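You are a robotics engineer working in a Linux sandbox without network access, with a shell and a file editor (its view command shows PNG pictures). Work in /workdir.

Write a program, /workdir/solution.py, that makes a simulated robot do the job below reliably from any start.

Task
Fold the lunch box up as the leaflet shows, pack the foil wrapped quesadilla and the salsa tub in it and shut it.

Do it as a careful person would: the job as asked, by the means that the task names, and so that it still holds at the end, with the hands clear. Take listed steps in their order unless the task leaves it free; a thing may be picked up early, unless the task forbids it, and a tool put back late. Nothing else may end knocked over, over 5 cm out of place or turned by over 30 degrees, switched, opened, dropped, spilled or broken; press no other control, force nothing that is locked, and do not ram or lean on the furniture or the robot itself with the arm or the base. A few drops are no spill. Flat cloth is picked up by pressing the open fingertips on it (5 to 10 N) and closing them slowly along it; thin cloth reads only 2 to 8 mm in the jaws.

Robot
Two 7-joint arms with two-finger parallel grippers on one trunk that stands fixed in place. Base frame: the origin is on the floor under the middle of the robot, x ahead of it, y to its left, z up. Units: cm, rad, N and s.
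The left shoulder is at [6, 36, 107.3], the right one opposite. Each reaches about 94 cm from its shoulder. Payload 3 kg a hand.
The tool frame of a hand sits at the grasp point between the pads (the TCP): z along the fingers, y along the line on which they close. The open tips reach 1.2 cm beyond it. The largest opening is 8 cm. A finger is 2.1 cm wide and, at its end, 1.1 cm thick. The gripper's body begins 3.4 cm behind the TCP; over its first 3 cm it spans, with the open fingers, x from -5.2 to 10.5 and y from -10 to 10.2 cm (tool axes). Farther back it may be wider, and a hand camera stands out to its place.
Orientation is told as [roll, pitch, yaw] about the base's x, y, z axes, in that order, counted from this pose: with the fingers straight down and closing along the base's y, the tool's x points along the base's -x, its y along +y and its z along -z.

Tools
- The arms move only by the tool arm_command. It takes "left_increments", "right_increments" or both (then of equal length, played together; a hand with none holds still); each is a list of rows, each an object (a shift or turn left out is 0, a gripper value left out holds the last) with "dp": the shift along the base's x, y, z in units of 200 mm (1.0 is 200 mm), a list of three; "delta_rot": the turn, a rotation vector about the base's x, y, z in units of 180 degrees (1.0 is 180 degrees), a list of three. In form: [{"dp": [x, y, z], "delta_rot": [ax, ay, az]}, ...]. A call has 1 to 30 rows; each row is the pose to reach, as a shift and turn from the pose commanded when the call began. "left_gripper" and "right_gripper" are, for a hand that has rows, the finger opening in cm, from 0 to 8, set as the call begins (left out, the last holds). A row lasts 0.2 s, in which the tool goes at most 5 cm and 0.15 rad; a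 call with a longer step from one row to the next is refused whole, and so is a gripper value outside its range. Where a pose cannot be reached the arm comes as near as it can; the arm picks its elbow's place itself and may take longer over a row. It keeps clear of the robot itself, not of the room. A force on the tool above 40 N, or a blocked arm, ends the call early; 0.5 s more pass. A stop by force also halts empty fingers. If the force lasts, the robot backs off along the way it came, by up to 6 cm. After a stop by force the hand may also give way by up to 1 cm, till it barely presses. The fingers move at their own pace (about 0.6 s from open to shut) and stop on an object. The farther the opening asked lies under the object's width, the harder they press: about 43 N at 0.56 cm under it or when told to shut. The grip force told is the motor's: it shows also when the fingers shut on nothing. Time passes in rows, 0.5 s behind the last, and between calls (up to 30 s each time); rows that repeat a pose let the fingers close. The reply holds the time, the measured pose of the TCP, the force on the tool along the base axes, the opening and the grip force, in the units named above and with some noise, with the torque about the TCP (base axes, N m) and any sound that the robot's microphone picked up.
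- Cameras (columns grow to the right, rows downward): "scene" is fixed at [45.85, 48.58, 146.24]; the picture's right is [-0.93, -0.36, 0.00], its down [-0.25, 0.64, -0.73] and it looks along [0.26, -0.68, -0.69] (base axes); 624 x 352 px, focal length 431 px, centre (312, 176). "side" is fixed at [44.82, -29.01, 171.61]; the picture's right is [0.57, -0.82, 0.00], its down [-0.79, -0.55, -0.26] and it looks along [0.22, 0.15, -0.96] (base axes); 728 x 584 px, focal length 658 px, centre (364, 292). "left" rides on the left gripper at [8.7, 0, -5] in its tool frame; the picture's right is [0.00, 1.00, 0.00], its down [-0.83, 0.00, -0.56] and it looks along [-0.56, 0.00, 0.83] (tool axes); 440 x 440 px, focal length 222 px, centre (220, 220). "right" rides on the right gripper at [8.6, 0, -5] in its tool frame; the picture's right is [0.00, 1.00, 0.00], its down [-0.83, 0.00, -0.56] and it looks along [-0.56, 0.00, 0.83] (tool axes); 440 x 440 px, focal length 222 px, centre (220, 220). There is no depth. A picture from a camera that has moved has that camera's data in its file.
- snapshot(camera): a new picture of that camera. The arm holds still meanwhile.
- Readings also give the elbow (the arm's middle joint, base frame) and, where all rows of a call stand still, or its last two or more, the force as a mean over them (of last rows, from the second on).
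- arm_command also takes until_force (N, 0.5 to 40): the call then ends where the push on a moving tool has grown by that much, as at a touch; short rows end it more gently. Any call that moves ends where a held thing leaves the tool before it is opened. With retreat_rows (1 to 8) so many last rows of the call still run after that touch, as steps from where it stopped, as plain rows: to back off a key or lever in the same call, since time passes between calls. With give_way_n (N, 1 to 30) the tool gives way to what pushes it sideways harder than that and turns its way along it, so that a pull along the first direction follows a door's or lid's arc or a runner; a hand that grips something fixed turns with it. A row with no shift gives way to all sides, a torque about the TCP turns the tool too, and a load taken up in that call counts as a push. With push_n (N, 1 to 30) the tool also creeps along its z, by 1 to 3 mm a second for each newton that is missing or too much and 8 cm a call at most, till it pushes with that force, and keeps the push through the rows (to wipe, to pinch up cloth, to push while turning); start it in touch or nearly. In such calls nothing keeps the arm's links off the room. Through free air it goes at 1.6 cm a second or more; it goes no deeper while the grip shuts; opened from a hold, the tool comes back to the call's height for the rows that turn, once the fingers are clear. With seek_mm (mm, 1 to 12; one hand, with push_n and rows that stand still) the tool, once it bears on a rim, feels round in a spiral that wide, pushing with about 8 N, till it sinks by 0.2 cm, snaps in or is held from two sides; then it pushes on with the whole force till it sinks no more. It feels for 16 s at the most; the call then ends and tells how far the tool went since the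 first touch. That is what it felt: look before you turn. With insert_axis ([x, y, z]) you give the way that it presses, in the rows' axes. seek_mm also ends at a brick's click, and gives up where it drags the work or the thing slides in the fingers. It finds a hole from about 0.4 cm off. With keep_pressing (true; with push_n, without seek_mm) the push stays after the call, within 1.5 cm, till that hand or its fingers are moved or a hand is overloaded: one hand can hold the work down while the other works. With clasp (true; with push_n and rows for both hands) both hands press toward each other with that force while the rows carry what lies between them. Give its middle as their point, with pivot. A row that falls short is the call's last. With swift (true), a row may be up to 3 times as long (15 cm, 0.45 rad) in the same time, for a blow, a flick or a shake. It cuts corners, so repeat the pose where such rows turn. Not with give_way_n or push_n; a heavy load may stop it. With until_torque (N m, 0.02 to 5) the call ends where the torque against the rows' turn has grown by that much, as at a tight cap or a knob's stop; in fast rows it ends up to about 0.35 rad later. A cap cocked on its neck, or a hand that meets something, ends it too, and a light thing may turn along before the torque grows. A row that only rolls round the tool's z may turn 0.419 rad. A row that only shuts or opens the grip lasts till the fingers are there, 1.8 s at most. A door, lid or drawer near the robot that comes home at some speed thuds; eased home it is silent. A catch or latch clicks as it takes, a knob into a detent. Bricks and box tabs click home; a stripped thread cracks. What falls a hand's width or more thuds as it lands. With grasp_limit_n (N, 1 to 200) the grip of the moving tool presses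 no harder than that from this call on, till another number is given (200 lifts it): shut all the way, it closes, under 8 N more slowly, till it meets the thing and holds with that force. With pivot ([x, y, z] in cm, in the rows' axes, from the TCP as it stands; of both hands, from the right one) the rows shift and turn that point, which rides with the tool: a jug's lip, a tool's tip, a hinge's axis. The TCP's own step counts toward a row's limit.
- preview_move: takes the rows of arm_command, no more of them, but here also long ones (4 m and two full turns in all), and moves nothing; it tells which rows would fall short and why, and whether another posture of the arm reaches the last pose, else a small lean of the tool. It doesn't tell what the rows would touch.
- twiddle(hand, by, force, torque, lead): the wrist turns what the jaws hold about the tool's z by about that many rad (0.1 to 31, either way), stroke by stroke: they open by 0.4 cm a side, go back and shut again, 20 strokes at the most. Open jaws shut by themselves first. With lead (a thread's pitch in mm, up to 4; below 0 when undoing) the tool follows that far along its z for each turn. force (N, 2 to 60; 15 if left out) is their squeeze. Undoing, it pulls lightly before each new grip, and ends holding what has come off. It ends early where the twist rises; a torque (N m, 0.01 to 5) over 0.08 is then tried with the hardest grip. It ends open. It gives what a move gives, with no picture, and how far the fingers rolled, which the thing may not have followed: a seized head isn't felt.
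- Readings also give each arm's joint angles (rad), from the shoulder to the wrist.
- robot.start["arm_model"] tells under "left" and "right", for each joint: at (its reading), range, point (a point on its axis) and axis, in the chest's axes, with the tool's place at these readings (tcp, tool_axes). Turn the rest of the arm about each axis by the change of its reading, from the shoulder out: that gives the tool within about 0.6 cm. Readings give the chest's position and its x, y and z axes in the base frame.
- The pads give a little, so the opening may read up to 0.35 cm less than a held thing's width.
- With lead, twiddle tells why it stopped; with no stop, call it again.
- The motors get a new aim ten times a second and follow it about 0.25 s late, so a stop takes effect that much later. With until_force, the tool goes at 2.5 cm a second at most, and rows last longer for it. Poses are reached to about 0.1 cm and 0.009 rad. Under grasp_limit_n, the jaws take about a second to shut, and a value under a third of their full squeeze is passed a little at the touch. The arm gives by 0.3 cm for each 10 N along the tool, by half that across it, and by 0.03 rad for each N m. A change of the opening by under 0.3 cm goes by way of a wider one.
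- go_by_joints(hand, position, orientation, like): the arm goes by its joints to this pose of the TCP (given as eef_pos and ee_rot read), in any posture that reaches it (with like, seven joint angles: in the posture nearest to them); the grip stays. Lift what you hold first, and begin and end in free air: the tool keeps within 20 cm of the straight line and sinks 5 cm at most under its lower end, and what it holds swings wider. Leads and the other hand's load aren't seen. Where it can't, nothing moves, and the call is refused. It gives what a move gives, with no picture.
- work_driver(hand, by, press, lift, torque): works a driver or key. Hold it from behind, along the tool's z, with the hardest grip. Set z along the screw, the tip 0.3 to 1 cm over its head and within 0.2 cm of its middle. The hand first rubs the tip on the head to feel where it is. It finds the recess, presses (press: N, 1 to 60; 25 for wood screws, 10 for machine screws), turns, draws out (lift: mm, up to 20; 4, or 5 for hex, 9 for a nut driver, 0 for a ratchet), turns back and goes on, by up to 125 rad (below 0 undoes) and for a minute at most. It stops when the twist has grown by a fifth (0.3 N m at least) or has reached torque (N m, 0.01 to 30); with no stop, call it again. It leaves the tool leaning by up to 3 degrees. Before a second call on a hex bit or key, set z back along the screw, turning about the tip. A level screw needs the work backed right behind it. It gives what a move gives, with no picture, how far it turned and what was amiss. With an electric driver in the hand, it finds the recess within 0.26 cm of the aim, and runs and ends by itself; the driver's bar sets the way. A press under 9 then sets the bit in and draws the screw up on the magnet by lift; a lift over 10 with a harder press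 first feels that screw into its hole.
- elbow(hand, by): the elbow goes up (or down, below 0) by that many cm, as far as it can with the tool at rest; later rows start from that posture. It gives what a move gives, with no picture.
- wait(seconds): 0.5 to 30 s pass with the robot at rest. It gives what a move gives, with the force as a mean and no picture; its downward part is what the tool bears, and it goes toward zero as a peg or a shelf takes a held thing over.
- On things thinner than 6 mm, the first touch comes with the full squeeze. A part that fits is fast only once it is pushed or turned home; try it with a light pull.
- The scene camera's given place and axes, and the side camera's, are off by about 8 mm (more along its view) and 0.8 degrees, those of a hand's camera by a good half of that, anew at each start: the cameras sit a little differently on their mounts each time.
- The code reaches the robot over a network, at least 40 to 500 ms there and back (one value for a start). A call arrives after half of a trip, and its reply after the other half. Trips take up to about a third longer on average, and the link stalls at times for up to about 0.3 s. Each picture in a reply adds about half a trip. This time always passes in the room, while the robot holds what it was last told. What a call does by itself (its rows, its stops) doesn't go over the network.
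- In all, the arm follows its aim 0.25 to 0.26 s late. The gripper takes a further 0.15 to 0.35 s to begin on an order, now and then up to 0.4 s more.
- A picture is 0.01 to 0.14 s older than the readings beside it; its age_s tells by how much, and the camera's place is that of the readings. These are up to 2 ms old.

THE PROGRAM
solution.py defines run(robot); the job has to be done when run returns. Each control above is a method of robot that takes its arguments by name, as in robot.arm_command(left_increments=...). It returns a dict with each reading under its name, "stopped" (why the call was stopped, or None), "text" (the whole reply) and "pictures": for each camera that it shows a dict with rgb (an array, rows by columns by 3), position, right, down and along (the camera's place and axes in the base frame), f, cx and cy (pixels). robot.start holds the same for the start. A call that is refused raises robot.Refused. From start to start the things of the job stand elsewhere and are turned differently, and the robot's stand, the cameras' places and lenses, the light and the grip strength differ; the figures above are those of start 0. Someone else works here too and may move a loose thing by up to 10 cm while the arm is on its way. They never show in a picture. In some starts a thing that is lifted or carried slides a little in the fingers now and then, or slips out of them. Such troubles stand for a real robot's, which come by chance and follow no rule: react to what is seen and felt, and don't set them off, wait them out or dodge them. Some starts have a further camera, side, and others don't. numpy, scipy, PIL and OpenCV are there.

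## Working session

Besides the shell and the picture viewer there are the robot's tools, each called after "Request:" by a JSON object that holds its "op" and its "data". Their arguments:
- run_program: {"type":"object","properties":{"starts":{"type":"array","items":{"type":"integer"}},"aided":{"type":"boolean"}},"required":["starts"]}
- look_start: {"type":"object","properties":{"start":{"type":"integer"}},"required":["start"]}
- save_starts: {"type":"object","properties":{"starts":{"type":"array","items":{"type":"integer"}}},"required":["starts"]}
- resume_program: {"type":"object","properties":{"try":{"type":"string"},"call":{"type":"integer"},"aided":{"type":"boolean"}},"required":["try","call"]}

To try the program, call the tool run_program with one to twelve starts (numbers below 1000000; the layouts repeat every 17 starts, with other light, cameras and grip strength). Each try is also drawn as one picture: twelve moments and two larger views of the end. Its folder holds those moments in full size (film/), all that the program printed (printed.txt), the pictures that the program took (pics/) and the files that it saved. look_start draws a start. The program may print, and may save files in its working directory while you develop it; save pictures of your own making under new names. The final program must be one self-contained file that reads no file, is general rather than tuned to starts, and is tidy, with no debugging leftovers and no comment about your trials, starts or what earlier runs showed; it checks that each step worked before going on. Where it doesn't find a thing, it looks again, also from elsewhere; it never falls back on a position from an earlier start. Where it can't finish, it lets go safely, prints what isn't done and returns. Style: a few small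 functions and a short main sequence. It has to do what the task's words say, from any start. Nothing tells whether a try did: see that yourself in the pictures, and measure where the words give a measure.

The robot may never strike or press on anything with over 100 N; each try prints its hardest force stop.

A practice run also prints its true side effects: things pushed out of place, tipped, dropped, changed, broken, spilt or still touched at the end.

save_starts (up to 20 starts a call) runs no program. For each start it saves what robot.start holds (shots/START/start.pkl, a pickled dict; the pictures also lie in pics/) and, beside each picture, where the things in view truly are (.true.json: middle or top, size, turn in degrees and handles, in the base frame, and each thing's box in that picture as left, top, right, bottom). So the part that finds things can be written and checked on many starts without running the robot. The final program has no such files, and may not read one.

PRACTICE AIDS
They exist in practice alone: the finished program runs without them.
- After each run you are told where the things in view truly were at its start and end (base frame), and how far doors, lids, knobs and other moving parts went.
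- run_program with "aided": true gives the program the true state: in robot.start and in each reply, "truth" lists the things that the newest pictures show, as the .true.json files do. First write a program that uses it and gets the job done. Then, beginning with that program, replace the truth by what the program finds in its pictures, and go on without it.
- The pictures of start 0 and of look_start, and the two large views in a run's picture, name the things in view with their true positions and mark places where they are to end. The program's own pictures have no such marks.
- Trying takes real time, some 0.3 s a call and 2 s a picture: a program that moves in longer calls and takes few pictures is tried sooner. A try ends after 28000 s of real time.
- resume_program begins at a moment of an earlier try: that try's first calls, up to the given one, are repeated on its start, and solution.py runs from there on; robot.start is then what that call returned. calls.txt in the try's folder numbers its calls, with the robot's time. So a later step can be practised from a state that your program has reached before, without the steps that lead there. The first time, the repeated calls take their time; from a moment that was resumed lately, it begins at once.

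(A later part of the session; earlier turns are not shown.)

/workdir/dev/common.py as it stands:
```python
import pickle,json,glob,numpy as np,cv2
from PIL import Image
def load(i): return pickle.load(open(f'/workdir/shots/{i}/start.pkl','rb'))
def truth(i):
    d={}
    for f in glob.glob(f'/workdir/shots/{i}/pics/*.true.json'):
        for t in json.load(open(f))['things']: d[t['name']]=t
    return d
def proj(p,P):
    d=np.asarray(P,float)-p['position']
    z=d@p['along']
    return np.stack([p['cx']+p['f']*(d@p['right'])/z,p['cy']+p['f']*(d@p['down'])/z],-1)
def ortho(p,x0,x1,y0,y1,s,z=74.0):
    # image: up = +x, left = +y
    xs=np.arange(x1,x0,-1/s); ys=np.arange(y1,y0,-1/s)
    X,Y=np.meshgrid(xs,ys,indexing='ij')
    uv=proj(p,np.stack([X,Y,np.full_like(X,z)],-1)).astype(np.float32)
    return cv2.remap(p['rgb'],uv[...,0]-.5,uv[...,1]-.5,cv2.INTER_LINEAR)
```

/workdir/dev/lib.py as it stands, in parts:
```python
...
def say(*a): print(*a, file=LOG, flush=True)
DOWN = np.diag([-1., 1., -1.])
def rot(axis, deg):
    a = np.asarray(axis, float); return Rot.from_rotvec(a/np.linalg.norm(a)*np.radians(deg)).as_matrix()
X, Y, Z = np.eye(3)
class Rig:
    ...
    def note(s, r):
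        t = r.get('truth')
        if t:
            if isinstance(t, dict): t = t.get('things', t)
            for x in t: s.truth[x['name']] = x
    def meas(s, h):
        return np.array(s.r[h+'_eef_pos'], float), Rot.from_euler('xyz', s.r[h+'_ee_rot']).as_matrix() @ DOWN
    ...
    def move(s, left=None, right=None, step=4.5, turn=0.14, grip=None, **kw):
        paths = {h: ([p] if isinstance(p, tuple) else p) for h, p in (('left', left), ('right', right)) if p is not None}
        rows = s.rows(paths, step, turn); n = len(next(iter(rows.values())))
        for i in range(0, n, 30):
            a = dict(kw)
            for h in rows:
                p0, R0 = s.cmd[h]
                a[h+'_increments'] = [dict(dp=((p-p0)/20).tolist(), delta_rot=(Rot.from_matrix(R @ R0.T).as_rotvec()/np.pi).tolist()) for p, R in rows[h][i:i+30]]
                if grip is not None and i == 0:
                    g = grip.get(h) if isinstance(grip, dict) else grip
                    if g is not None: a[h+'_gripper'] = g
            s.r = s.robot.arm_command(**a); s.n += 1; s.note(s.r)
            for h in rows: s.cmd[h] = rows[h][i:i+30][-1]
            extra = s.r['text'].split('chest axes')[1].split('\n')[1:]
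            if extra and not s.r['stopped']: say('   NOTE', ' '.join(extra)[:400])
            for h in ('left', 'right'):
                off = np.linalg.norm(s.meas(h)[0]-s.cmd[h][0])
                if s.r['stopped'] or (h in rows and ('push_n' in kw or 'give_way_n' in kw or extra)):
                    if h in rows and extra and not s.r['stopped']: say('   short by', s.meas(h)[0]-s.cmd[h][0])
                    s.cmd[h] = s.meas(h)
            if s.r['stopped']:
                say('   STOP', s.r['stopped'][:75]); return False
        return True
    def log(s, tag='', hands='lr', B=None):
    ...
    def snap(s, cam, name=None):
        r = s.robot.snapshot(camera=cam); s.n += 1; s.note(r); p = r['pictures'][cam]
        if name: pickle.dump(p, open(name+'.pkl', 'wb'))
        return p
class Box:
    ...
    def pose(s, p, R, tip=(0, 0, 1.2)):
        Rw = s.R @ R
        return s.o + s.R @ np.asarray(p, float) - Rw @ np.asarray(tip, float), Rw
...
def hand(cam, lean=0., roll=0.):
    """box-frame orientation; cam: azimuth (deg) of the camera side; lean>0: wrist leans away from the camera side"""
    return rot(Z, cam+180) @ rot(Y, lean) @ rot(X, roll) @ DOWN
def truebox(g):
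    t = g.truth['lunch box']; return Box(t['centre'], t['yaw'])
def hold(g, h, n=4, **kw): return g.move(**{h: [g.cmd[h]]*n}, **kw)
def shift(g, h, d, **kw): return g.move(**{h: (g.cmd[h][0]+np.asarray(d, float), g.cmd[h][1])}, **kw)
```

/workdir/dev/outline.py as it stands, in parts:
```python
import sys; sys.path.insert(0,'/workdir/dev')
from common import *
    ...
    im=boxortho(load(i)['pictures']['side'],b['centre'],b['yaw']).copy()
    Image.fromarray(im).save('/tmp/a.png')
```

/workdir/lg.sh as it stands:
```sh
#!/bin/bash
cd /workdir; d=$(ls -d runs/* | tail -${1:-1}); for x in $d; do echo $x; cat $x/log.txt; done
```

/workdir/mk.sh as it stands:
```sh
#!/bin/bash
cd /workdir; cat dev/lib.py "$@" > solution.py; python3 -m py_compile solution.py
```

```bash
cd /workdir; python3 - <<'E'
s=open('dev/lib.py').read()
s=s.replace("""extra = s.r['text'].split('chest axes')[1].split('\\n')[1:]""","""extra = [l for l in s.r['text'].split('\\n') if ':' not in l[:22] and not l.startswith(('left_', 'right_', 'stops so far')) and 'joints allow' not in l and l]""")
open('dev/lib.py','w').write(s)
E
cat > dev/e2.py <<'E'
def run(robot):
    g = Rig(robot); B = truebox(g)
    H = hand(-20, 42); TH=(-1.05,0,1.2)
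    g.move(left=B.pose([-1,2,10], H,TH), grip=0)
    g.move(left=B.pose([-1,2,0.6], H, TH)); 
    g.move(right=B.pose([6,-13,12], hand(-90,0)), grip=0)
    def test(name,L,T,N,grip,u=3,z=0.03,din=0.3,dv=1.0,dz=1.5,n=3):
        B=truebox(g); V=(B.R@Y)
        g.move(right=B.pose([u,-10.8,5], L, T),grip=grip); g.move(right=B.pose([u,-10.8,0.4], L, T),step=2)
        shift(g,'right',[0,0,-0.7],step=0.05,until_force=2); shift(g,'right',[0,0,z])
        hold(g,'left',8,push_n=N,keep_pressing=True,insert_axis=[0,0,-1]); g.log(name,B=B)
        p,R=g.cmd['right']
        g.move(right=[(p+V*(0.6+din)*k/5,R) for k in range(1,6)]+[(p+V*(0.6+din+dv*k/n)+Z*dz*k/n,R) for k in range(1,n+1)]); g.log('up',B=B)
        if g.truth['lunch box front wall']['now']>8: return True
        shift(g,'right',-2.5*V); g.log('off','r',B=B); shift(g,'right',[0,0,5])
    L=hand(-90,0); T=(-1.05,0,1.2)
    ok=test('side',L,T,10,0) or test('side',L,T,20,0,n=1) or test('pad',rot(X,4)@hand(0,-15),(1.05,4,1.2),15,8,u=6) 
    g.snap('scene')
E
./mk.sh dev/e2.py
```

```text
(no output)
```

Request:
{"op": "run_program", "data": {"starts": [14], "aided": true}}

```text
start 14: the program ran to its end; ended at 46 s after 28 calls; force stops 0; side effects: lunch is still touched; picture: runs/011_start14/film.png
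truly, at the start (base frame, cm): lunch box middle [46.8, -7.0, 74.1], turned -74.0 degrees; foil wrapped quesadilla middle [40.9, -37.6, 74.8], turned -6.0 degrees; lunch box inside top [47.2, -6.9, 74.3], turned -74.0 degrees; salsa tub middle [51.3, -33.1, 75.0], turned -116.0 degrees; lunch box left wall top middle [43.0, 6.3, 74.1], turned to 0.0 degrees (shut 90.0, open 0.0); lunch box left outer wall middle [43.8, 3.5, 74.1], turned to -0.0 degrees (shut 90.0, open 0.0); lunch box left inner wall middle [42.2, 9.0, 74.1], turned to 0.0 degrees (shut 90.0, open 0.0); lunch box left front ear middle [36.6, 0.8, 74.1], turned to -0.0 degrees (shut 90.0, open 0.0); lunch box right inner wall middle [51.4, -22.9, 74.1], turned to 0.0 degrees (shut 90.0, open 0.0); lunch box left back ear middle [51.3, 5.0, 74.1], turned to 0.0 degrees (shut 90.0, open 0.0); lunch box right wall top middle [50.7, -20.2, 74.1], turned to 0.0 degrees (shut 90.0, open 0.0); lunch box right front ear middle [42.3, -19.0, 74.1], turned to -0.0 degrees (shut 90.0, open 0.0); lunch box front wall middle [39.4, -9.1, 74.1], turned to 0.0 degrees (shut 90.0, open 0.0); green lid middle [41.8, 21.2, 75.2], turned 90.0 degrees; lunch box right outer wall middle [49.9, -17.4, 74.1], turned to -0.0 degrees (shut 90.0, open 0.0); lunch box back wall middle [54.3, -4.8, 74.1], turned to -0.0 degrees (shut 90.0, open 0.0)
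truly, at the end (base frame, cm): lunch box middle [47.2, -6.9, 74.1], turned -73.0 degrees; foil wrapped quesadilla middle [40.9, -37.6, 74.8], turned -6.0 degrees; lunch box inside top [47.6, -6.8, 74.3], turned -73.0 degrees; salsa tub middle [51.3, -33.1, 75.0], turned -116.0 degrees; lunch box back wall middle [54.7, -4.6, 74.1], turned to 0.0 degrees (shut 90.0, open 0.0); lunch box front wall middle [39.8, -9.3, 74.2], turned to 0.1 degrees (shut 90.0, open 0.0); lunch box right front ear middle [43.0, -19.0, 74.2], turned to 0.0 degrees (shut 90.0, open 0.0); lunch box left outer wall middle [43.9, 3.5, 74.2], turned to 0.0 degrees (shut 90.0, open 0.0); lunch box left back ear middle [51.4, 5.2, 74.2], turned to 0.0 degrees (shut 90.0, open 0.0); lunch box right outer wall middle [50.5, -17.3, 74.2], turned to 0.0 degrees (shut 90.0, open 0.0); lunch box right back ear middle [57.6, -14.4, 74.2], turned to 0.0 degrees (shut 90.0, open 0.0); lunch box left wall top middle [43.1, 6.2, 74.2], turned to -0.0 degrees (shut 90.0, open 0.0); lunch box left front ear middle [36.8, 0.6, 74.2], turned to 0.0 degrees (shut 90.0, open 0.0); lunch box lid middle [61.9, -2.3, 74.2], turned to -0.0 degrees (shut 90.0, open 0.0); lunch box right wall top middle [51.3, -20.1, 74.2], turned to -0.0 degrees (shut 90.0, open 0.0); lunch box left inner wall middle [42.2, 8.9, 74.2], turned to -0.0 degrees (shut 90.0, open 0.0)
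truly, parts that move: lunch box left wall top turns from 90 (shut) to 0 (open) degrees: 0 at the start, 0 to 0 on the way, -0 at the end; lunch box left outer wall turns from 90 (shut) to 0 (open) degrees: -0 at the start, -0 to -0 on the way, 0 at the end; lunch box left inner wall turns from 90 (shut) to 0 (open) degrees: 0 at the start, 0 to 0 on the way, -0 at the end; lunch box left front ear turns from 90 (shut) to 0 (open) degrees: -0 at the start, -0 to -0 on the way, 0 at the end; lunch box right inner wall turns from 90 (shut) to 0 (open) degrees: 0 at the start, 0 to 0 on the way, -0 at the end; lunch box left back ear turns from 90 (shut) to 0 (open) degrees: 0 at the start, 0 to 0 on the way, 0 at the end; lunch box right wall top turns from 90 (shut) to 0 (open) degrees: 0 at the start, 0 to 0 on the way, -0 at the end; lunch box right front ear turns from 90 (shut) to 0 (open) degrees: -0 at the start, -0 to -0 on the way, 0 at the end
```

```bash
cd /workdir; ./lg.sh
```

```text
runs/011_start14
   STOP stopped in row 6 (right hand): the force on the tool changed by as much as 
[8] side: l[-1.04 2.03 1.85] F[-1.4 -1.3 10.5] r[2.98 -11.85 1.42] F[1.3 -0.6 -0.1] |  @46.8,-7.0,-74
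[9] up: l[-1.08 2.19 1.84] F[-1.7 2.7 10.0] e[-0.04 0.17 -0.01] 0.7d r[3.01 -10.15 2.95] F[3.1 -5.3 0.3] e[0.02 -0.22 0.03] 0.9d |  @47.0,-6.9,-74
[10] off: r[2.89 -12.43 3.01] F[0.6 -0.4 -0.1] |  @47.0,-6.9,-74
   STOP stopped in row 7 (right hand): the force on the tool changed by as much as 
[16] side: l[-1.03 1.95 1.83] F[-1.1 0.1 18.7] r[3.01 -11.83 1.54] F[-1.1 0.7 0.3] |  @46.9,-6.9,-74
[17] up: l[-1.04 1.99 1.83] F[-1.7 3.2 20.9] e[-0.01 0.04 0.00] 1.3d r[3.10 -10.23 2.97] F[3.8 -7.5 -1.6] e[0.09 -0.23 0.05] 1.1d |  @47.0,-6.9,-74
[18] off: r[2.96 -12.43 3.21] F[0.7 -0.2 0.8] e[-0.05 0.07 0.29] 0.3d |  @47.0,-6.9,-74
   STOP stopped in row 11 (right hand): the force on the tool changed by as much as
[24] pad: l[-1.03 1.97 1.83] F[-1.1 0.4 15.1] r[5.32 -6.81 1.82] F[-1.0 -0.9 -0.4] |  @47.0,-6.9,-74
[25] up: l[-1.03 2.11 1.86] F[-2.3 4.5 13.7] r[5.39 -4.95 3.18] F[3.0 -3.0 -1.7] |  @47.2,-6.9,-73
[26] off: r[5.32 -7.61 3.19] F[-0.2 0.5 -0.1] e[-0.09 -0.10 -0.11] 0.3d |  @47.2,-6.9,-73
```

```bash
cd /workdir; cat > dev/e2.py <<'E'
def run(robot):
    g = Rig(robot); B = truebox(g)
    H = hand(-45, 40); TH=(-1.05,0,1.2)
    g.move(left=B.pose([0,2,10], H,TH), grip=0)
    g.move(left=B.pose([0,2,0.6], H, TH)); 
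    hold(g,'left',8,push_n=20,insert_axis=[0,0,-1]); g.log('held',B=B)
    shift(g,'left',[-4,0,0],step=0.3,push_n=20,insert_axis=[0,0,-1]); g.log('dragged',B=B)
    shift(g,'left',[0,0,2]); B=truebox(g)
    g.move(left=B.pose([-4,4.3,2], H,TH)); g.move(left=B.pose([-4,4.3,0.6], H, TH)); 
    hold(g,'left',8,push_n=12,keep_pressing=True,insert_axis=[0,0,-1]); g.log('held',B=B)
    B=truebox(g); L=hand(-90,-30); T=(-1.05,0,1.2); u=5
    def pt(v,w): return B.pose([u,v,w], L, T)
    g.move(right=pt(-11.5,12), grip=0); g.move(right=pt(-11.5,-1.5)); g.move(right=pt(-9.7,-1.5),step=0.5); hold(g,'right',8); g.log('under',B=B)
    def face(a,r): 
        a=np.radians(a); return pt(-5.27-r*np.cos(a)-0.15*np.sin(a),0.15+r*np.sin(a)-0.15*np.cos(a))
    for v,w in ((-9.5,-0.5),(-9.3,0.5),(-8.8,1.5)):
        g.move(right=pt(v,w),step=0.5); hold(g,'right',12); g.log((v,w),'r',B=B)
    g.move(right=pt(-11,0),step=0.5); g.log('released','r',B=B); g.move(right=pt(-9.3,0.5),step=0.5)
    for a in (60,90,105,120,135,150):
        if a>60: L=hand(-90,-15)
        g.move(right=[face(b,4.2) for b in range(30,a+1,5)]); hold(g,'right',20); g.log(a,'r',B=B)
        g.move(right=[face(b,4.2) for b in range(a,19,-10)]); g.log('released','r',B=B)
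    g.r=robot.wait(seconds=10); g.note(g.r); g.log('waited',B=B)
    g.snap('scene'); g.log()
E
./mk.sh dev/e2.py
```

```text
(no output)
```

Request:
{"op": "run_program", "data": {"starts": [5], "aided": true}}

```text
start 5: the program ran to its end; ended at 113 s after 40 calls; force stops 0; side effects: lunch is still touched; picture: runs/012_start5/film.png
truly, at the start (base frame, cm): lunch box middle [50.2, -5.8, 74.1], turned -100.0 degrees; foil wrapped quesadilla middle [52.9, -38.5, 74.8], turned -56.0 degrees; lunch box inside top [50.6, -5.8, 74.3], turned -100.0 degrees; salsa tub middle [71.7, -26.1, 75.0], turned -157.0 degrees; lunch box left front ear middle [44.5, 5.7, 74.1], turned to -0.0 degrees (shut 90.0, open 0.0); lunch box front wall middle [42.5, -4.4, 74.1], turned to 0.0 degrees (shut 90.0, open 0.0); lunch box left outer wall middle [52.1, 5.0, 74.1], turned to -0.0 degrees (shut 90.0, open 0.0); lunch box left wall top middle [52.6, 7.8, 74.1], turned to 0.0 degrees (shut 90.0, open 0.0); lunch box left inner wall middle [53.1, 10.6, 74.1], turned to 0.0 degrees (shut 90.0, open 0.0); white lid middle [48.0, 21.2, 75.2], turned 90.0 degrees; lunch box right inner wall middle [47.2, -22.1, 74.1], turned to 0.0 degrees (shut 90.0, open 0.0); lunch box right wall top middle [47.7, -19.3, 74.1], turned to 0.0 degrees (shut 90.0, open 0.0); lunch box left back ear middle [59.6, 3.0, 74.1], turned to 0.0 degrees (shut 90.0, open 0.0); lunch box right front ear middle [40.8, -14.5, 74.1], turned to -0.0 degrees (shut 90.0, open 0.0); green lid middle [56.8, 21.2, 75.2], turned 90.0 degrees; lunch box right outer wall middle [48.3, -16.5, 74.1], turned to -0.0 degrees (shut 90.0, open 0.0)
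truly, at the end (base frame, cm): lunch box middle [47.6, -6.1, 74.1], turned -98.0 degrees; foil wrapped quesadilla middle [52.9, -38.5, 74.8], turned -56.0 degrees; lunch box inside top [48.0, -6.2, 74.3], turned -98.0 degrees; salsa tub middle [71.7, -26.1, 75.0], turned -157.0 degrees; lunch box front wall middle [39.9, -5.0, 74.2], turned to -0.0 degrees (shut 90.0, open 0.0); lunch box back wall middle [55.4, -7.2, 74.2], turned to 0.1 degrees (shut 90.0, open 0.0); lunch box right front ear middle [38.6, -15.2, 74.2], turned to 0.0 degrees (shut 90.0, open 0.0); lunch box left back ear middle [56.6, 3.0, 74.2], turned to 0.1 degrees (shut 90.0, open 0.0); lunch box left outer wall middle [49.1, 4.7, 74.2], turned to 0.7 degrees (shut 90.0, open 0.0); lunch box left wall top middle [49.6, 7.5, 74.2], turned to -0.0 degrees (shut 90.0, open 0.0); lunch box lid middle [62.9, -8.3, 74.2], turned to -0.1 degrees (shut 90.0, open 0.0); lunch box left front ear middle [41.5, 5.1, 74.2], turned to 0.0 degrees (shut 90.0, open 0.0); lunch box right outer wall middle [46.1, -16.9, 74.2], turned to 0.1 degrees (shut 90.0, open 0.0); lunch box left lid wing middle [64.3, 0.7, 74.2], turned to 0.0 degrees (shut 90.0, open 0.0); lunch box left inner wall middle [50.0, 10.4, 74.2], turned to -0.0 degrees (shut 90.0, open 0.0); lunch box right wall top middle [45.7, -19.7, 74.2], turned to -0.0 degrees (shut 90.0, open 0.0)
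truly, parts that move: lunch box left front ear turns from 90 (shut) to 0 (open) degrees: -0 at the start, -0 to -0 on the way, 0 at the end; lunch box front wall turns from 90 (shut) to 0 (open) degrees: 0 at the start, 0 to 10.4 on the way, -0 at the end; lunch box left outer wall turns from 90 (shut) to 0 (open) degrees: -0 at the start, -0 to 0.9 on the way, 0.7 at the end; lunch box left wall top turns from 90 (shut) to 0 (open) degrees: 0 at the start, 0 to 0 on the way, -0 at the end; lunch box left inner wall turns from 90 (shut) to 0 (open) degrees: 0 at the start, 0 to 0 on the way, -0 at the end; lunch box right inner wall turns from 90 (shut) to 0 (open) degrees: 0 at the start, 0 to 0 on the way, -0 at the end; lunch box right wall top turns from 90 (shut) to 0 (open) degrees: 0 at the start, 0 to 0 on the way, -0 at the end; lunch box left back ear turns from 90 (shut) to 0 (open) degrees: 0 at the start, 0 to 0.1 on the way, 0.1 at the end
```

```bash
cd /workdir; ./lg.sh
```

```text
runs/012_start5
[3] held: l[-0.01 1.99 1.84] F[-4.5 -6.8 19.6] r[30.96 -3.88 32.94] F[-0.4 0.6 -0.8] |  @50.2,-5.8,-100
[4] dragged: l[0.51 -1.24 1.84] F[-4.0 7.4 20.4] r[30.96 -3.84 32.92] F[-0.8 0.1 -0.4] |  @47.5,-5.9,-100
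[8] held: l[-3.73 3.51 1.85] F[-1.1 -3.4 12.5] r[30.37 -1.02 32.93] F[1.0 -0.5 -1.1] |  @47.3,-5.9,-100
[12] under: l[-3.72 3.52 1.85] F[-0.7 -1.4 11.3] r[5.09 -11.25 -0.98] F[-0.4 0.0 0.0] |  @47.3,-5.9,-100
[14] (-9.5, -0.5): r[5.00 -11.12 0.01] F[1.7 -1.8 -1.4] | BW=1 FW=5 @47.4,-6.0,-100
[16] (-9.3, 0.5): r[5.04 -10.90 0.99] F[1.2 -2.5 -1.2] | BW=3 FW=7 @47.5,-6.0,-99 tilt3
[18] (-8.8, 1.5): r[5.04 -10.39 2.01] F[0.7 -4.1 -1.1] | BW=6 FW=10 LOW=1 @47.7,-6.1,-98 tilt6
[19] released: r[4.99 -12.49 0.54] F[0.3 0.5 -0.3] | LOW=1 @47.6,-6.1,-98
[22] 60: r[5.03 -9.02 4.22] F[-0.4 -0.2 0.4] | LOW=1 @47.6,-6.1,-98
[23] released: r[5.01 -10.81 2.00] F[1.2 0.9 -0.5] | LOW=1 @47.6,-6.1,-98
[25] 90: r[5.00 -6.74 5.25] F[0.4 -0.3 1.2] | LOW=1 @47.6,-6.1,-98
[26] released: r[4.99 -10.57 2.31] F[-0.1 -0.8 -0.4] | LOW=1 @47.6,-6.1,-98
[28] 105: r[5.04 -5.63 5.07] F[0.1 0.6 -0.3] | LOW=1 @47.6,-6.1,-98
[29] released: r[5.03 -10.54 2.65] F[-0.3 -0.7 0.4] | LOW=1 @47.6,-6.1,-98
[31] 120: r[5.03 -4.61 4.79] F[-0.4 -0.1 0.9] | LOW=1 @47.6,-6.1,-98
[32] released: r[4.98 -10.65 2.34] F[-1.7 -0.9 0.4] | LOW=1 @47.6,-6.1,-98
[34] 135: r[4.98 -3.83 4.15] F[0.1 -0.2 -0.4] | LOW=1 @47.6,-6.1,-98
[35] released: r[5.02 -10.51 2.64] F[0.2 0.2 0.3] | LOW=1 @47.6,-6.1,-98
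[37] 150: r[4.99 -3.13 3.31] F[0.9 -2.5 1.5] | LOW=1 @47.6,-6.1,-98
[38] released: r[4.98 -10.58 2.27] F[-0.1 0.9 0.1] | LOW=1 @47.6,-6.1,-98
[38] waited: l[-3.73 3.66 1.85] F[-1.8 0.6 13.0] e[-0.01 0.15 0.00] 0.2d r[5.00 -10.62 2.31] F[0.6 0.1 -0.1] | LOW=1 @47.6,-6.1,-98
[39] : l[51.55 -2.86 75.85] F[0.9 1.7 13.0] e[0.15 -0.02 0.00] 0.2d r[35.97 -8.98 76.31] F[0.0 -0.6 -0.1] | LOW=1 @47.6,-6.1,-98
```

```bash
cd /workdir; cat > dev/e3.py <<'E'
def run(robot):
    g = Rig(robot); c=robot.start['pictures']['scene']
    z=c['down']; d=c['along']
    P=c['position']+d*50+z*8
    g.move(right=(np.array([40,-45,104.]),DOWN))
    for k,(x,y) in enumerate([(np.cross(d,z),d),(d,np.cross(z,d)),(-d,np.cross(z,-d))]):
        R=np.stack([x,y,z],1); R=Rot.from_matrix(R).as_matrix()
        try:
            g.r=robot.go_by_joints(hand='left',position=P.tolist(),orientation=Rot.from_matrix(R@DOWN.T).as_euler('xyz').tolist())
            g.cmd['left']=g.meas('left'); hold(g,'left',4,grip=0 if k==2 else 4)
            p=g.snap('scene'); pickle.dump((p,g.meas('left'),g.r['left_joint angles']),open(f'h{k}.pkl','wb'))
        except robot.Refused as e: say(e)
E
./mk.sh dev/e3.py
```

```text
(no output)
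```

Request:
{"op": "run_program", "data": {"starts": [0]}}

```text
start 0: the program ran to its end; ended at 19 s after 10 calls; force stops 1, the hardest at 40 N; side effects: none; picture: runs/013_start0/film.png
truly, at the start (base frame, cm): lunch box middle [60.2, -11.8, 74.1], turned -30.0 degrees; foil wrapped quesadilla middle [49.3, -31.8, 74.8], turned 155.0 degrees; lunch box inside top [60.4, -11.5, 74.3], turned -30.0 degrees; salsa tub middle [67.8, -35.3, 75.0], turned -77.0 degrees; lunch box left back ear middle [55.1, 0.0, 74.1], turned to 0.0 degrees (shut 90.0, open 0.0); lunch box left inner wall middle [45.8, -3.5, 74.1], turned to 0.0 degrees (shut 90.0, open 0.0); lunch box left wall top middle [48.2, -4.9, 74.1], turned to 0.0 degrees (shut 90.0, open 0.0); lunch box left outer wall middle [50.7, -6.4, 74.1], turned to -0.0 degrees (shut 90.0, open 0.0); lunch box left lid wing middle [60.2, 6.2, 74.1], turned to 0.0 degrees (shut 90.0, open 0.0); lunch box left front ear middle [47.4, -13.3, 74.1], turned to -0.0 degrees (shut 90.0, open 0.0); lunch box back wall middle [64.1, -5.1, 74.1], turned to -0.0 degrees (shut 90.0, open 0.0); lunch box lid middle [67.9, 1.5, 74.1], turned to -0.0 degrees (shut 90.0, open 0.0); white lid middle [48.0, 26.2, 75.2], turned 90.0 degrees; green lid middle [56.8, 26.2, 75.2], turned 90.0 degrees; lunch box tuck flap middle [71.6, 7.8, 74.1], turned to -0.0 degrees (shut 90.0, open 0.0); lunch box front wall middle [56.3, -18.5, 74.1], turned to 0.0 degrees (shut 90.0, open 0.0)
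truly, at the end (base frame, cm): lunch box middle [60.2, -11.8, 74.1], turned -30.0 degrees; foil wrapped quesadilla middle [49.3, -31.8, 74.8], turned 155.0 degrees; lunch box inside top [60.4, -11.5, 74.3], turned -30.0 degrees; salsa tub middle [67.8, -35.3, 75.0], turned -77.0 degrees; green lid middle [56.8, 26.2, 75.2], turned 90.0 degrees; red lid middle [65.6, 26.2, 75.2], turned 90.0 degrees; white lid middle [48.0, 26.2, 75.2], turned 90.0 degrees; salsa cup middle [56.8, 34.8, 75.7], turned 90.0 degrees; lunch box left lid wing middle [60.2, 6.2, 74.1], turned to 0.0 degrees (shut 90.0, open 0.0); sour cream cup middle [65.6, 34.8, 75.7], turned 90.0 degrees; guacamole cup middle [48.0, 34.8, 75.7], turned 90.0 degrees; lunch box tuck flap middle [71.6, 7.8, 74.1], turned to -0.0 degrees (shut 90.0, open 0.0); lunch box left back ear middle [55.1, 0.0, 74.1], turned to 0.0 degrees (shut 90.0, open 0.0); lunch box lid middle [67.9, 1.5, 74.1], turned to -0.0 degrees (shut 90.0, open 0.0); lunch box left inner wall middle [45.8, -3.5, 74.1], turned to 0.0 degrees (shut 90.0, open 0.0); lunch box back wall middle [64.1, -5.1, 74.1], turned to -0.0 degrees (shut 90.0, open 0.0)
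truly, parts that move: lunch box left back ear turns from 90 (shut) to 0 (open) degrees: 0 at the start, 0 to 0 on the way, 0 at the end; lunch box left inner wall turns from 90 (shut) to 0 (open) degrees: 0 at the start, 0 to 0 on the way, 0 at the end; lunch box left wall top turns from 90 (shut) to 0 (open) degrees: 0 at the start, 0 to 0 on the way, 0 at the end; lunch box left outer wall turns from 90 (shut) to 0 (open) degrees: -0 at the start, -0 to -0 on the way, -0 at the end; lunch box left lid wing turns from 90 (shut) to 0 (open) degrees: 0 at the start, 0 to 0 on the way, 0 at the end; lunch box left front ear turns from 90 (shut) to 0 (open) degrees: -0 at the start, -0 to -0 on the way, -0 at the end; lunch box back wall turns from 90 (shut) to 0 (open) degrees: -0 at the start, -0 to -0 on the way, -0 at the end; lunch box lid turns from 90 (shut) to 0 (open) degrees: -0 at the start, -0 to -0 on the way, -0 at the end
```

```bash
cd /workdir; ./lg.sh; cat > dev/handview.py <<'E'
import sys; sys.path.insert(0,'/workdir/dev')
from common import *
ims=[]
for k,f in enumerate(sorted(glob.glob(sys.argv[1]+'/h?.pkl'))):
    p,(P,R),q=pickle.load(open(f,'rb')); s=20
    A,Zz=np.meshgrid(np.arange(-13,13,1/s),np.arange(-27,3,1/s))
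    ax=R[:,0] if f.endswith('h0.pkl') else R[:,1]
    uv=proj(p,P+A[...,None]*ax+Zz[...,None]*R[:,2]).astype(np.float32)
    im=cv2.remap(p['rgb'],uv[...,0]-.5,uv[...,1]-.5,cv2.INTER_CUBIC)
    for a in range(-12,13,2): cv2.line(im,((a+13)*s,590),((a+13)*s,600),(255,0,0)); cv2.putText(im,str(a),((a+13)*s-8,585),0,.35,(255,0,0))
    for z in range(-26,3,2): cv2.line(im,(0,(z+27)*s),(10,(z+27)*s),(255,0,0)); cv2.putText(im,str(z),(12,(z+27)*s+4),0,.35,(255,0,0))
    cv2.drawMarker(im,(13*s,27*s),(0,255,0),0,8); ims.append(im)
Image.fromarray(np.hstack(ims)).save('/tmp/a.png')
E
python3 dev/handview.py $(ls -d runs/* | tail -1)
```

```text
runs/013_start0
   STOP stopped in row 4 (right hand): the force on the tool passed its limit at 40
```

View /tmp/a.png

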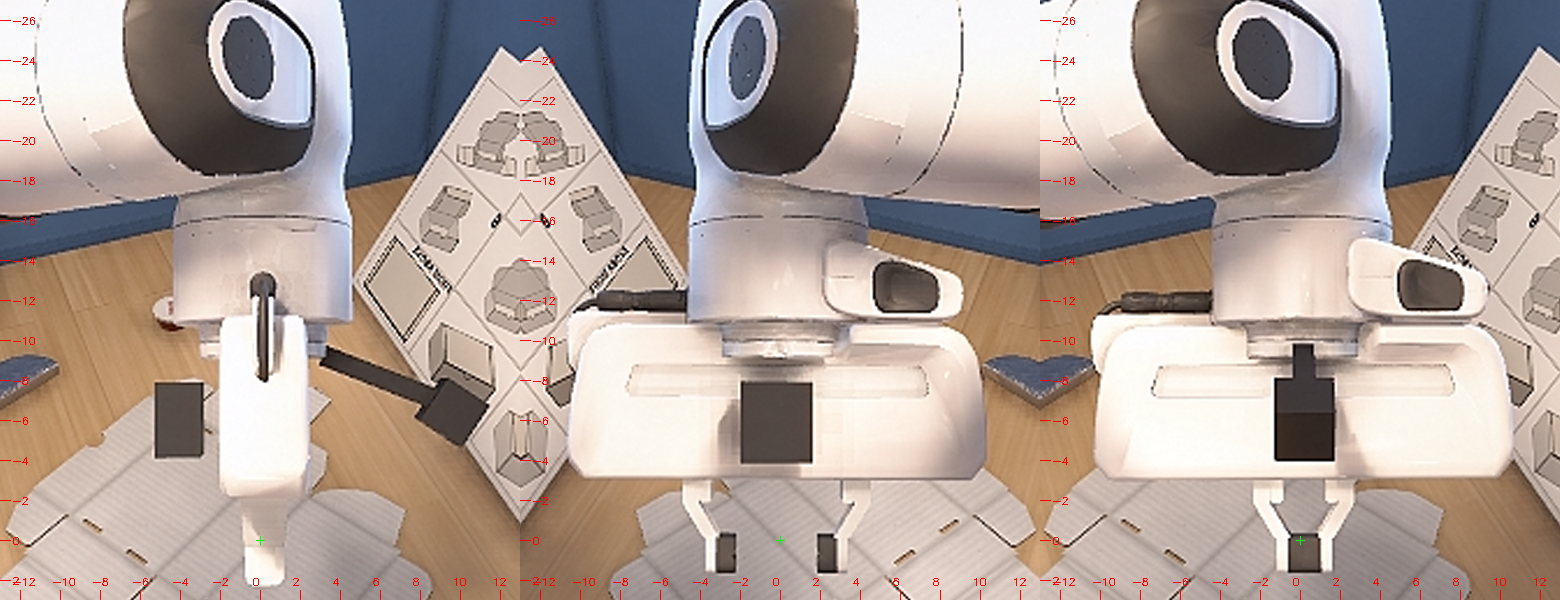

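```bash
cd /workdir
cat > dev/model.py <<'E'
import numpy as np, cv2, itertools
from scipy.spatial import ConvexHull
from scipy.spatial.transform import Rotation as Rot
np.set_printoptions(precision=2, suppress=True, linewidth=200)
DOWN = np.diag([-1., 1., -1.]); X, Y, Z = np.eye(3)
def rot(axis, deg):
    a = np.asarray(axis, float); return Rot.from_rotvec(a/np.linalg.norm(a)*np.radians(deg)).as_matrix()
def hand(cam, lean=0., roll=0.): return rot(Z, cam+180) @ rot(Y, lean) @ rot(X, roll) @ DOWN
class Hull:
    def __init__(s, name, P, raw=None):
        s.name = name
        if raw: s.V, s.E, s.S, s.edges = raw; return
        P = np.asarray(P, float); h = ConvexHull(P); s.V = P
        s.E = np.unique(h.equations.round(5), axis=0)
        ed = {}
        for t, eq in zip(h.simplices, h.equations):
            for a, b in itertools.combinations(sorted(t), 2): ed.setdefault((a, b), []).append(eq[:3])
        s.edges = [k for k, n in ed.items() if n[0] @ n[1] < 0.9999]
        s.S = np.vstack([np.linspace(P[a], P[b], int(np.linalg.norm(P[a]-P[b])/0.25)+2) for a, b in s.edges])
    def at(s, p, R):
        n = s.E[:, :3] @ R.T
        return Hull(s.name, None, (s.V @ R.T+p, np.c_[n, s.E[:, 3]-n @ p], s.S @ R.T+p, s.edges))
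    def sd(s, P): return (P @ s.E[:, :3].T+s.E[:, 3]).max(1)
def dist(a, b):
    if (np.maximum(a.V.min(0)-b.V.max(0), b.V.min(0)-a.V.max(0))).max() > 4: return 4.
    return min(a.sd(b.S).min(), b.sd(a.S).min())
def cub(x, y, z): return list(itertools.product(x, y, z))
def cyl(r, z0, z1, n=12): return [(r*np.cos(a), r*np.sin(a), z) for a in np.arange(n)*2*np.pi/n for z in (z0, z1)]
FING = [Hull('f+' if k > 0 else 'f-', cub((-1., 1.), (0, k*1.1), (1.2,))+cub((-1.05, 1.05), (0, k*2.5), (-2.2, -3.4))) for k in (1, -1)]
cam = np.array(cub((-1.3, 1.3), (-1.4, 1.4), (-2.8, 0))) @ rot(Y, -34).T+[8.7, 0, -5]
BODY = [Hull('body', cub((-2, 2), (-9.6, 9.6), (-3.4,))+cub((-2.2, 2.2), (-10.2, 10.2), (-4.5, -10.9))+cub((-3.1, 3.1), (-2, 2), (-9.5, -11))),
        Hull('bbox', cub((-5.2, -2.8), (-1.8, 1.8), (-4.3, -8.2))), Hull('cam', cam),
        Hull('stalk', cub((3,), (-.5, .5), (-9, -10))+cub((9,), (-.5, .5), (-6.7, -7.7))), Hull('l7', cyl(4.5, -11, -27))]
def hand_hulls(p, R, gap=0):
    return [FING[0].at(p+R[:, 1]*gap/2, R), FING[1].at(p-R[:, 1]*gap/2, R)]+[h.at(p, R) for h in BODY]
def at_tip(q, R, T=(0, 0, 1.2), gap=0): return hand_hulls(np.asarray(q, float)-R @ np.asarray(T, float), R, gap)
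def slab(name, poly): return Hull(name, [(u, v, w) for u, v in poly for w in (0, .3)])
def rect(u0, u1, v0, v1): return [(u0, v0), (u1, v0), (u1, v1), (u0, v1)]
HZ = 0.15
PAN = {'floor': (None, None, None, rect(-8.2, 8.2, -5.15, 5.15)),
       'FW': ('floor', (0, -5.27), -X, rect(-7.9, 7.9, -10.2, -5.4)), 'BW': ('floor', (0, 5.27), X, rect(-7.9, 7.9, 5.4, 10.2)),
       'LID': ('BW', (0, 10.31), X, rect(-7.1, 7.1, 10.45, 20.35)),
       'TF': ('LID', (0, 20.48), X, [(-6.7, 20.6), (6.7, 20.6), (6.7, 23), (6, 24.3), (4.6, 24.95), (-4.6, 24.95), (-6, 24.3), (-6.7, 23)])}
for S, k in (('L', -1), ('R', 1)):
    m = lambda P: [(k*u, v) for u, v in P]; ax = -k*Y
    ear = [(8.15, 5.55), (12.5, 5.55), (12.87, 5.95), (12.87, 8.55), (10.4, 10.05), (8.15, 10.2)]
    PAN[S+'OW'] = ('floor', (k*8.33, 0), ax, m(rect(8.45, 13.3, -5.4, 5.4)))
    PAN[S+'WT'] = (S+'OW', (k*13.42, 0), ax, m(rect(13.45, 14.1, -5.05, 5.05)))
    PAN[S+'IW'] = (S+'WT', (k*14.12, 0), ax, m([(14.25, -5.05), (19.06, -4.7), (19.06, 4.7), (14.25, 5.05)]))
    PAN[S+'FE'] = ('FW', (k*8., 0), ax, m([(u, -v) for u, v in ear])); PAN[S+'BE'] = ('BW', (k*8., 0), ax, m(ear))
    PAN[S+'LW'] = ('LID', (k*7.2, 0), ax, m([(7.35, 10.6), (8.6, 11), (10, 12.7), (11.35, 15), (11.35, 18.5), (7.35, 19.8)]))
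SL = {n: slab(n, p[3]) for n, p in PAN.items()}
def frames(ang):
    F = {}
    for n, (par, piv, ax, _) in PAN.items():
        if par is None: F[n] = (np.zeros(3), np.eye(3)); continue
        c = np.array([*piv, HZ]); R = rot(ax, ang.get(n, 0)); p0, R0 = F[par]
        F[n] = (p0+R0 @ (c-R @ c), R0 @ R)
    return F
def card(**ang): return [SL[n].at(*f) for n, f in frames(ang).items()]
def on(n, u, v, w=0., **ang):
    p, R = frames(ang)[n]; return p+R @ np.array([u, v, w])
def clear(A, B, lim=0.6, skip=()):
    return {f'{a.name}/{b.name}': round(float(d), 2) for a in A for b in B if a.name != b.name+'x' and (a.name, b.name) not in skip and (d := dist(a, b)) < lim}
def low(A, lim=0.6): return {h.name: round(float(h.V[:, 2].min()), 2) for h in A if h.V[:, 2].min() < lim}
def draw(groups, name='/tmp/m.png', views=((0, 0), (90, 0), (0, 90)), s=11, c=(0, 2, 8), size=480):
    ims = []
    for az, el in views:
        Rv = (rot(Z, az) @ rot(X, -el)).T; im = np.full((size, size, 3), 255, np.uint8)
        pr = lambda P: np.stack([size/2+s*((P-c) @ Rv.T)[..., 0], size/2-s*((P-c) @ Rv.T)[..., 2]], -1).round().astype(int)
        for G, col in zip(groups, [(0, 0, 0), (0, 0, 220), (220, 0, 0), (0, 150, 0)]):
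            for h in G:
                q = pr(h.V)
                for a, b in h.edges: cv2.line(im, tuple(map(int, q[a])), tuple(map(int, q[b])), col, 1, cv2.LINE_AA)
        ims.append(im)
    if name: cv2.imwrite(name, np.hstack(ims))
    return np.hstack(ims)
E
cd dev; python3 -c "
from model import *
T=(-1.05,0,1.2)
for hp,H in (([-4,0,.3],hand(-45,45)),([-3,-1,.3],hand(-60,45)),([-4,0.5,.3],hand(-55,45))):
  Lh=at_tip(hp,H,T); print(hp,low(Lh))
  for a in (0,60,90,105,120,135,150):
    C=card(FW=a); Rh=at_tip(on('FW',5.5,-9.5,FW=a),hand(-90,-20),T)
    print(a,clear(Lh,C[1:],0.3),clear(Rh,Lh),clear(Rh,C,0.0))
"
```

```text
[-4, 0, 0.3] {'f+': 0.34, 'f-': 0.34}
0 {} {} {'f+/FW': -0.51, 'f-/FW': -0.51}
60 {} {} {'f+/FW': -0.08, 'f-/FW': -0.08}
90 {} {} {}
105 {'body/LFE': 0.2} {} {}
120 {'body/LFE': 0.01} {} {}
135 {'f+/FW': 0.27, 'body/LFE': 0.04} {'body/cam': 0.32} {}
150 {'f+/FW': -0.41, 'f-/FW': 0.27, 'body/LFE': 0.26} {'body/cam': -0.05} {}
[-3, -1, 0.3] {'f+': 0.34, 'f-': 0.34}
0 {} {} {'f+/FW': -0.51, 'f-/FW': -0.51}
60 {} {} {'f+/FW': -0.08, 'f-/FW': -0.08}
90 {} {} {}
105 {} {'body/cam': 0.42} {}
120 {'body/LFE': 0.29} {'body/cam': -0.29} {}
135 {'f+/FW': -0.09, 'body/LFE': 0.23} {'body/cam': -0.91} {}
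150 {'f+/FW': -0.86, 'f-/FW': -0.38} {'body/cam': -1.28} {}
[-4, 0.5, 0.3] {'f+': 0.34, 'f-': 0.34}
0 {} {} {'f+/FW': -0.51, 'f-/FW': -0.51}
60 {} {} {'f+/FW': -0.08, 'f-/FW': -0.08}
90 {} {} {}
105 {} {} {}
120 {} {} {}
135 {} {} {}
150 {'f+/FW': 0.03} {'body/cam': 0.27} {}
```

```bash
cd /workdir; cat > dev/e2.py <<'E'
def run(robot):
    g = Rig(robot); B = truebox(g)
    H = hand(-55, 45); TH=(-1.0,0,1.2)
    shift(g,'left',[0,0,2]); B=truebox(g)
    g.move(left=B.pose([-4,.5,2], H,TH)); g.move(left=B.pose([-4,.5,0.6], H, TH)); 
    hold(g,'left',8,push_n=20,keep_pressing=True,insert_axis=[0,0,-1]); g.log('held',B=B)
    B=truebox(g); L=hand(-90,-32); T=(-1.0,0,1.2); u=5
    def pt(v,w): return B.pose([u,v,w], L, T)
    g.move(right=pt(-11.5,12), grip=0); g.move(right=pt(-11.5,-1.5)); g.move(right=pt(-9.5,-1.5),step=0.5); hold(g,'right',8); g.log('under',B=B)
    def face(a,r): 
        a=np.radians(a); return pt(-5.27-r*np.cos(a)-0.15*np.sin(a),0.15+r*np.sin(a)-0.15*np.cos(a))
    def edge(a,d=1.2):
        a=np.radians(a); return pt(-5.27-4.93*np.cos(a)-0.15*np.sin(a)+d*0.53,0.15+4.93*np.sin(a)-0.15*np.cos(a)-d*0.85)
    for a in (3,6,10,15,20,30,45):
        g.move(right=edge(a),step=0.3); hold(g,'right',15); g.log(a,'r',B=B)
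    for a in (35,25,20,15,10):
        g.move(right=edge(a),step=0.3); hold(g,'right',3); g.log(a,'r',B=B)
    g.move(right=[edge(a) for a in range(15,60,5)])
    for a in (60,90,105,120,135,150):
        if a>60: L=hand(-90,-20)
        g.move(right=[face(b,4.0) for b in range(55,a+1,5)]); hold(g,'right',20); g.log(a,'r',B=B)
        if a>60: g.move(right=[face(b,4.0) for b in range(a,49,-10)]); g.log('released','r',B=B)
    g.r=robot.wait(seconds=10); g.note(g.r); g.log('waited',B=B)
    g.snap('scene'); g.log()
E
./mk.sh dev/e2.py
```

```text
(no output)
```

Request:
{"op": "resume_program", "data": {"try": "runs/012_start5", "call": 4, "aided": true}}

```text
start 5: the program ran to its end; ended at 133 s after 52 calls; force stops 0; side effects: lunch is still touched; picture: runs/014_start5/film.png
truly, at the start (base frame, cm): lunch box middle [50.2, -5.8, 74.1], turned -100.0 degrees; foil wrapped quesadilla middle [52.9, -38.5, 74.8], turned -56.0 degrees; lunch box inside top [50.6, -5.8, 74.3], turned -100.0 degrees; salsa tub middle [71.7, -26.1, 75.0], turned -157.0 degrees; lunch box left front ear middle [44.5, 5.7, 74.1], turned to -0.0 degrees (shut 90.0, open 0.0); lunch box front wall middle [42.5, -4.4, 74.1], turned to 0.0 degrees (shut 90.0, open 0.0); lunch box left outer wall middle [52.1, 5.0, 74.1], turned to -0.0 degrees (shut 90.0, open 0.0); lunch box left wall top middle [52.6, 7.8, 74.1], turned to 0.0 degrees (shut 90.0, open 0.0); lunch box left inner wall middle [53.1, 10.6, 74.1], turned to 0.0 degrees (shut 90.0, open 0.0); white lid middle [48.0, 21.2, 75.2], turned 90.0 degrees; lunch box right inner wall middle [47.2, -22.1, 74.1], turned to 0.0 degrees (shut 90.0, open 0.0); lunch box right wall top middle [47.7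, -19.3, 74.1], turned to 0.0 degrees (shut 90.0, open 0.0); lunch box left back ear middle [59.6, 3.0, 74.1], turned to 0.0 degrees (shut 90.0, open 0.0); lunch box right front ear middle [40.8, -14.5, 74.1], turned to -0.0 degrees (shut 90.0, open 0.0); green lid middle [56.8, 21.2, 75.2], turned 90.0 degrees; lunch box right outer wall middle [48.3, -16.5, 74.1], turned to -0.0 degrees (shut 90.0, open 0.0)
truly, at the end (base frame, cm): lunch box middle [47.5, -6.0, 74.1], turned -99.0 degrees; foil wrapped quesadilla middle [52.9, -38.5, 74.8], turned -56.0 degrees; lunch box inside top [47.9, -6.1, 74.3], turned -99.0 degrees; salsa tub middle [71.7, -26.1, 75.0], turned -157.0 degrees; lunch box front wall middle [42.0, -5.2, 76.6], turned to 80.7 degrees (shut 90.0, open 0.0); lunch box right front ear middle [40.4, -15.3, 76.5], turned to -1.0 degrees (shut 90.0, open 0.0); lunch box left outer wall middle [49.2, 4.8, 74.2], turned to 0.1 degrees (shut 90.0, open 0.0); lunch box left front ear middle [43.4, 5.0, 76.5], turned to -1.0 degrees (shut 90.0, open 0.0); lunch box back wall middle [55.3, -7.1, 74.2], turned to 0.0 degrees (shut 90.0, open 0.0); lunch box left wall top middle [49.6, 7.6, 74.2], turned to -0.0 degrees (shut 90.0, open 0.0); lunch box left back ear middle [56.6, 3.0, 74.2], turned to 0.0 degrees (shut 90.0, open 0.0); lunch box right outer wall middle [45.9, -16.8, 74.2], turned to 0.0 degrees (shut 90.0, open 0.0); lunch box left inner wall middle [50.0, 10.4, 74.2], turned to -0.0 degrees (shut 90.0, open 0.0); lunch box right wall top middle [45.5, -19.6, 74.2], turned to -0.0 degrees (shut 90.0, open 0.0); lunch box right inner wall middle [45.1, -22.4, 74.2], turned to -0.0 degrees (shut 90.0, open 0.0); lunch box lid middle [62.8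, -8.3, 74.2], turned to -0.0 degrees (shut 90.0, open 0.0)
truly, parts that move: lunch box left front ear turns from 90 (shut) to 0 (open) degrees: -0 at the start, -6.7 to -0 on the way, -1 at the end; lunch box front wall turns from 90 (shut) to 0 (open) degrees: 0 at the start, 0 to 137.8 on the way, 80.7 at the end; lunch box left outer wall turns from 90 (shut) to 0 (open) degrees: -0 at the start, -0 to 0.1 on the way, 0.1 at the end; lunch box left wall top turns from 90 (shut) to 0 (open) degrees: 0 at the start, 0 to 0 on the way, -0 at the end; lunch box left inner wall turns from 90 (shut) to 0 (open) degrees: 0 at the start, 0 to 0 on the way, -0 at the end; lunch box right inner wall turns from 90 (shut) to 0 (open) degrees: 0 at the start, 0 to 0 on the way, -0 at the end; lunch box right wall top turns from 90 (shut) to 0 (open) degrees: 0 at the start, 0 to 0 on the way, -0 at the end; lunch box left back ear turns from 90 (shut) to 0 (open) degrees: 0 at the start, 0 to 0 on the way, 0 at the end
```

```bash
cd /workdir; ./lg.sh
```

```text
runs/014_start5
[4] held: l[-3.79 0.05 1.85] F[0.6 -1.0 19.8] r[30.39 -1.04 32.93] F[-0.8 1.3 1.1] |  @47.3,-5.9,-100
[8] under: l[-3.79 0.09 1.84] F[-0.7 -0.1 19.8] r[5.07 -11.08 -1.03] F[-0.1 -0.5 -0.5] |  @47.3,-5.9,-100
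[10] 3: r[5.02 -11.13 -0.29] F[0.3 -0.6 -1.5] | FW=5 @47.3,-5.9,-100
[12] 6: r[5.05 -11.11 0.02] F[-0.3 -2.2 -2.2] | FW=7 @47.3,-5.9,-100
[14] 10: r[5.03 -11.07 0.31] F[0.9 -3.1 -2.2] | FW=10 @47.3,-5.9,-100
[16] 15: r[5.02 -10.95 0.72] F[1.5 -2.7 -2.9] | FW=15 @47.3,-5.9,-100
[18] 20: r[5.05 -10.81 1.14] F[1.5 -2.5 -3.1] | FW=20 @47.4,-5.9,-100
[20] 30: r[5.09 -10.44 1.87] F[1.3 -3.1 -2.5] | FW=28 @47.4,-6.0,-99
[22] 45: r[5.09 -9.75 2.95] F[1.3 -1.4 -2.1] | FW=43 @47.4,-6.0,-99
[24] 35: r[5.00 -10.30 2.35] F[0.2 -2.6 -1.4] | FW=33 @47.4,-6.0,-99
[26] 25: r[5.00 -10.67 1.56] F[0.2 -0.2 -0.6] | FW=24 @47.4,-6.0,-99
[28] 20: r[4.98 -10.85 1.19] F[0.9 -0.4 -0.1] | FW=21 @47.4,-6.0,-99
[30] 15: r[5.07 -10.89 0.79] F[-0.1 0.2 -0.4] | FW=21 @47.4,-6.0,-99
[32] 10: r[5.04 -11.00 0.32] F[-0.0 0.1 0.1] | FW=21 @47.4,-6.0,-99
[35] 60: r[5.03 -8.89 4.00] F[1.2 -3.0 -1.4] | FW=57 @47.5,-6.0,-99
[37] 90: r[5.02 -6.81 4.97] F[0.4 -3.2 -0.4] | FW=85 @47.5,-6.0,-99
[38] released: r[5.06 -9.29 3.94] F[-0.2 -1.1 -0.1] | FW=52 @47.5,-6.0,-99
[40] 105: r[5.00 -5.82 4.87] F[-0.0 -2.1 1.1] | FW=99 @47.5,-6.0,-99
[41] released: r[5.04 -9.05 4.14] F[0.3 0.2 0.0] | FW=56 @47.5,-6.0,-99
[43] 120: r[4.98 -4.94 4.64] F[1.6 -7.1 4.3] e[-0.02 -0.19 0.17] 1.1d | FW=112 @47.5,-6.0,-99
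[44] released: r[4.97 -9.37 3.96] F[0.2 -0.5 0.2] | FW=64 @47.5,-6.0,-99
[46] 135: r[4.95 -4.21 4.17] F[3.1 -10.3 7.7] e[-0.05 -0.32 0.30] 2.5d | FW=124 @47.5,-6.0,-99
[47] released: r[5.10 -9.04 4.16] F[0.2 0.5 -0.6] | FW=72 @47.5,-6.0,-99
[49] 150: r[4.98 -3.60 3.49] F[5.9 -14.2 11.2] e[-0.02 -0.37 0.42] 3.1d | FW=138 LFE=-7 RFE=-7 @47.5,-6.0,-99
[50] released: r[5.02 -9.31 3.91] F[-0.3 0.8 0.0] | FW=81 LFE=-1 RFE=-1 @47.5,-6.0,-99
[50] waited: l[-3.80 0.07 1.84] F[0.3 0.2 20.7] r[5.02 -9.31 3.93] F[0.2 -0.5 -0.6] | FW=81 LFE=-1 RFE=-1 @47.5,-6.0,-99
[51] : l[48.03 -2.17 75.84] F[0.1 -0.3 20.7] r[37.26 -9.23 77.93] F[-0.5 -0.1 -0.6] | FW=81 LFE=-1 RFE=-1 @47.5,-6.0,-99
```

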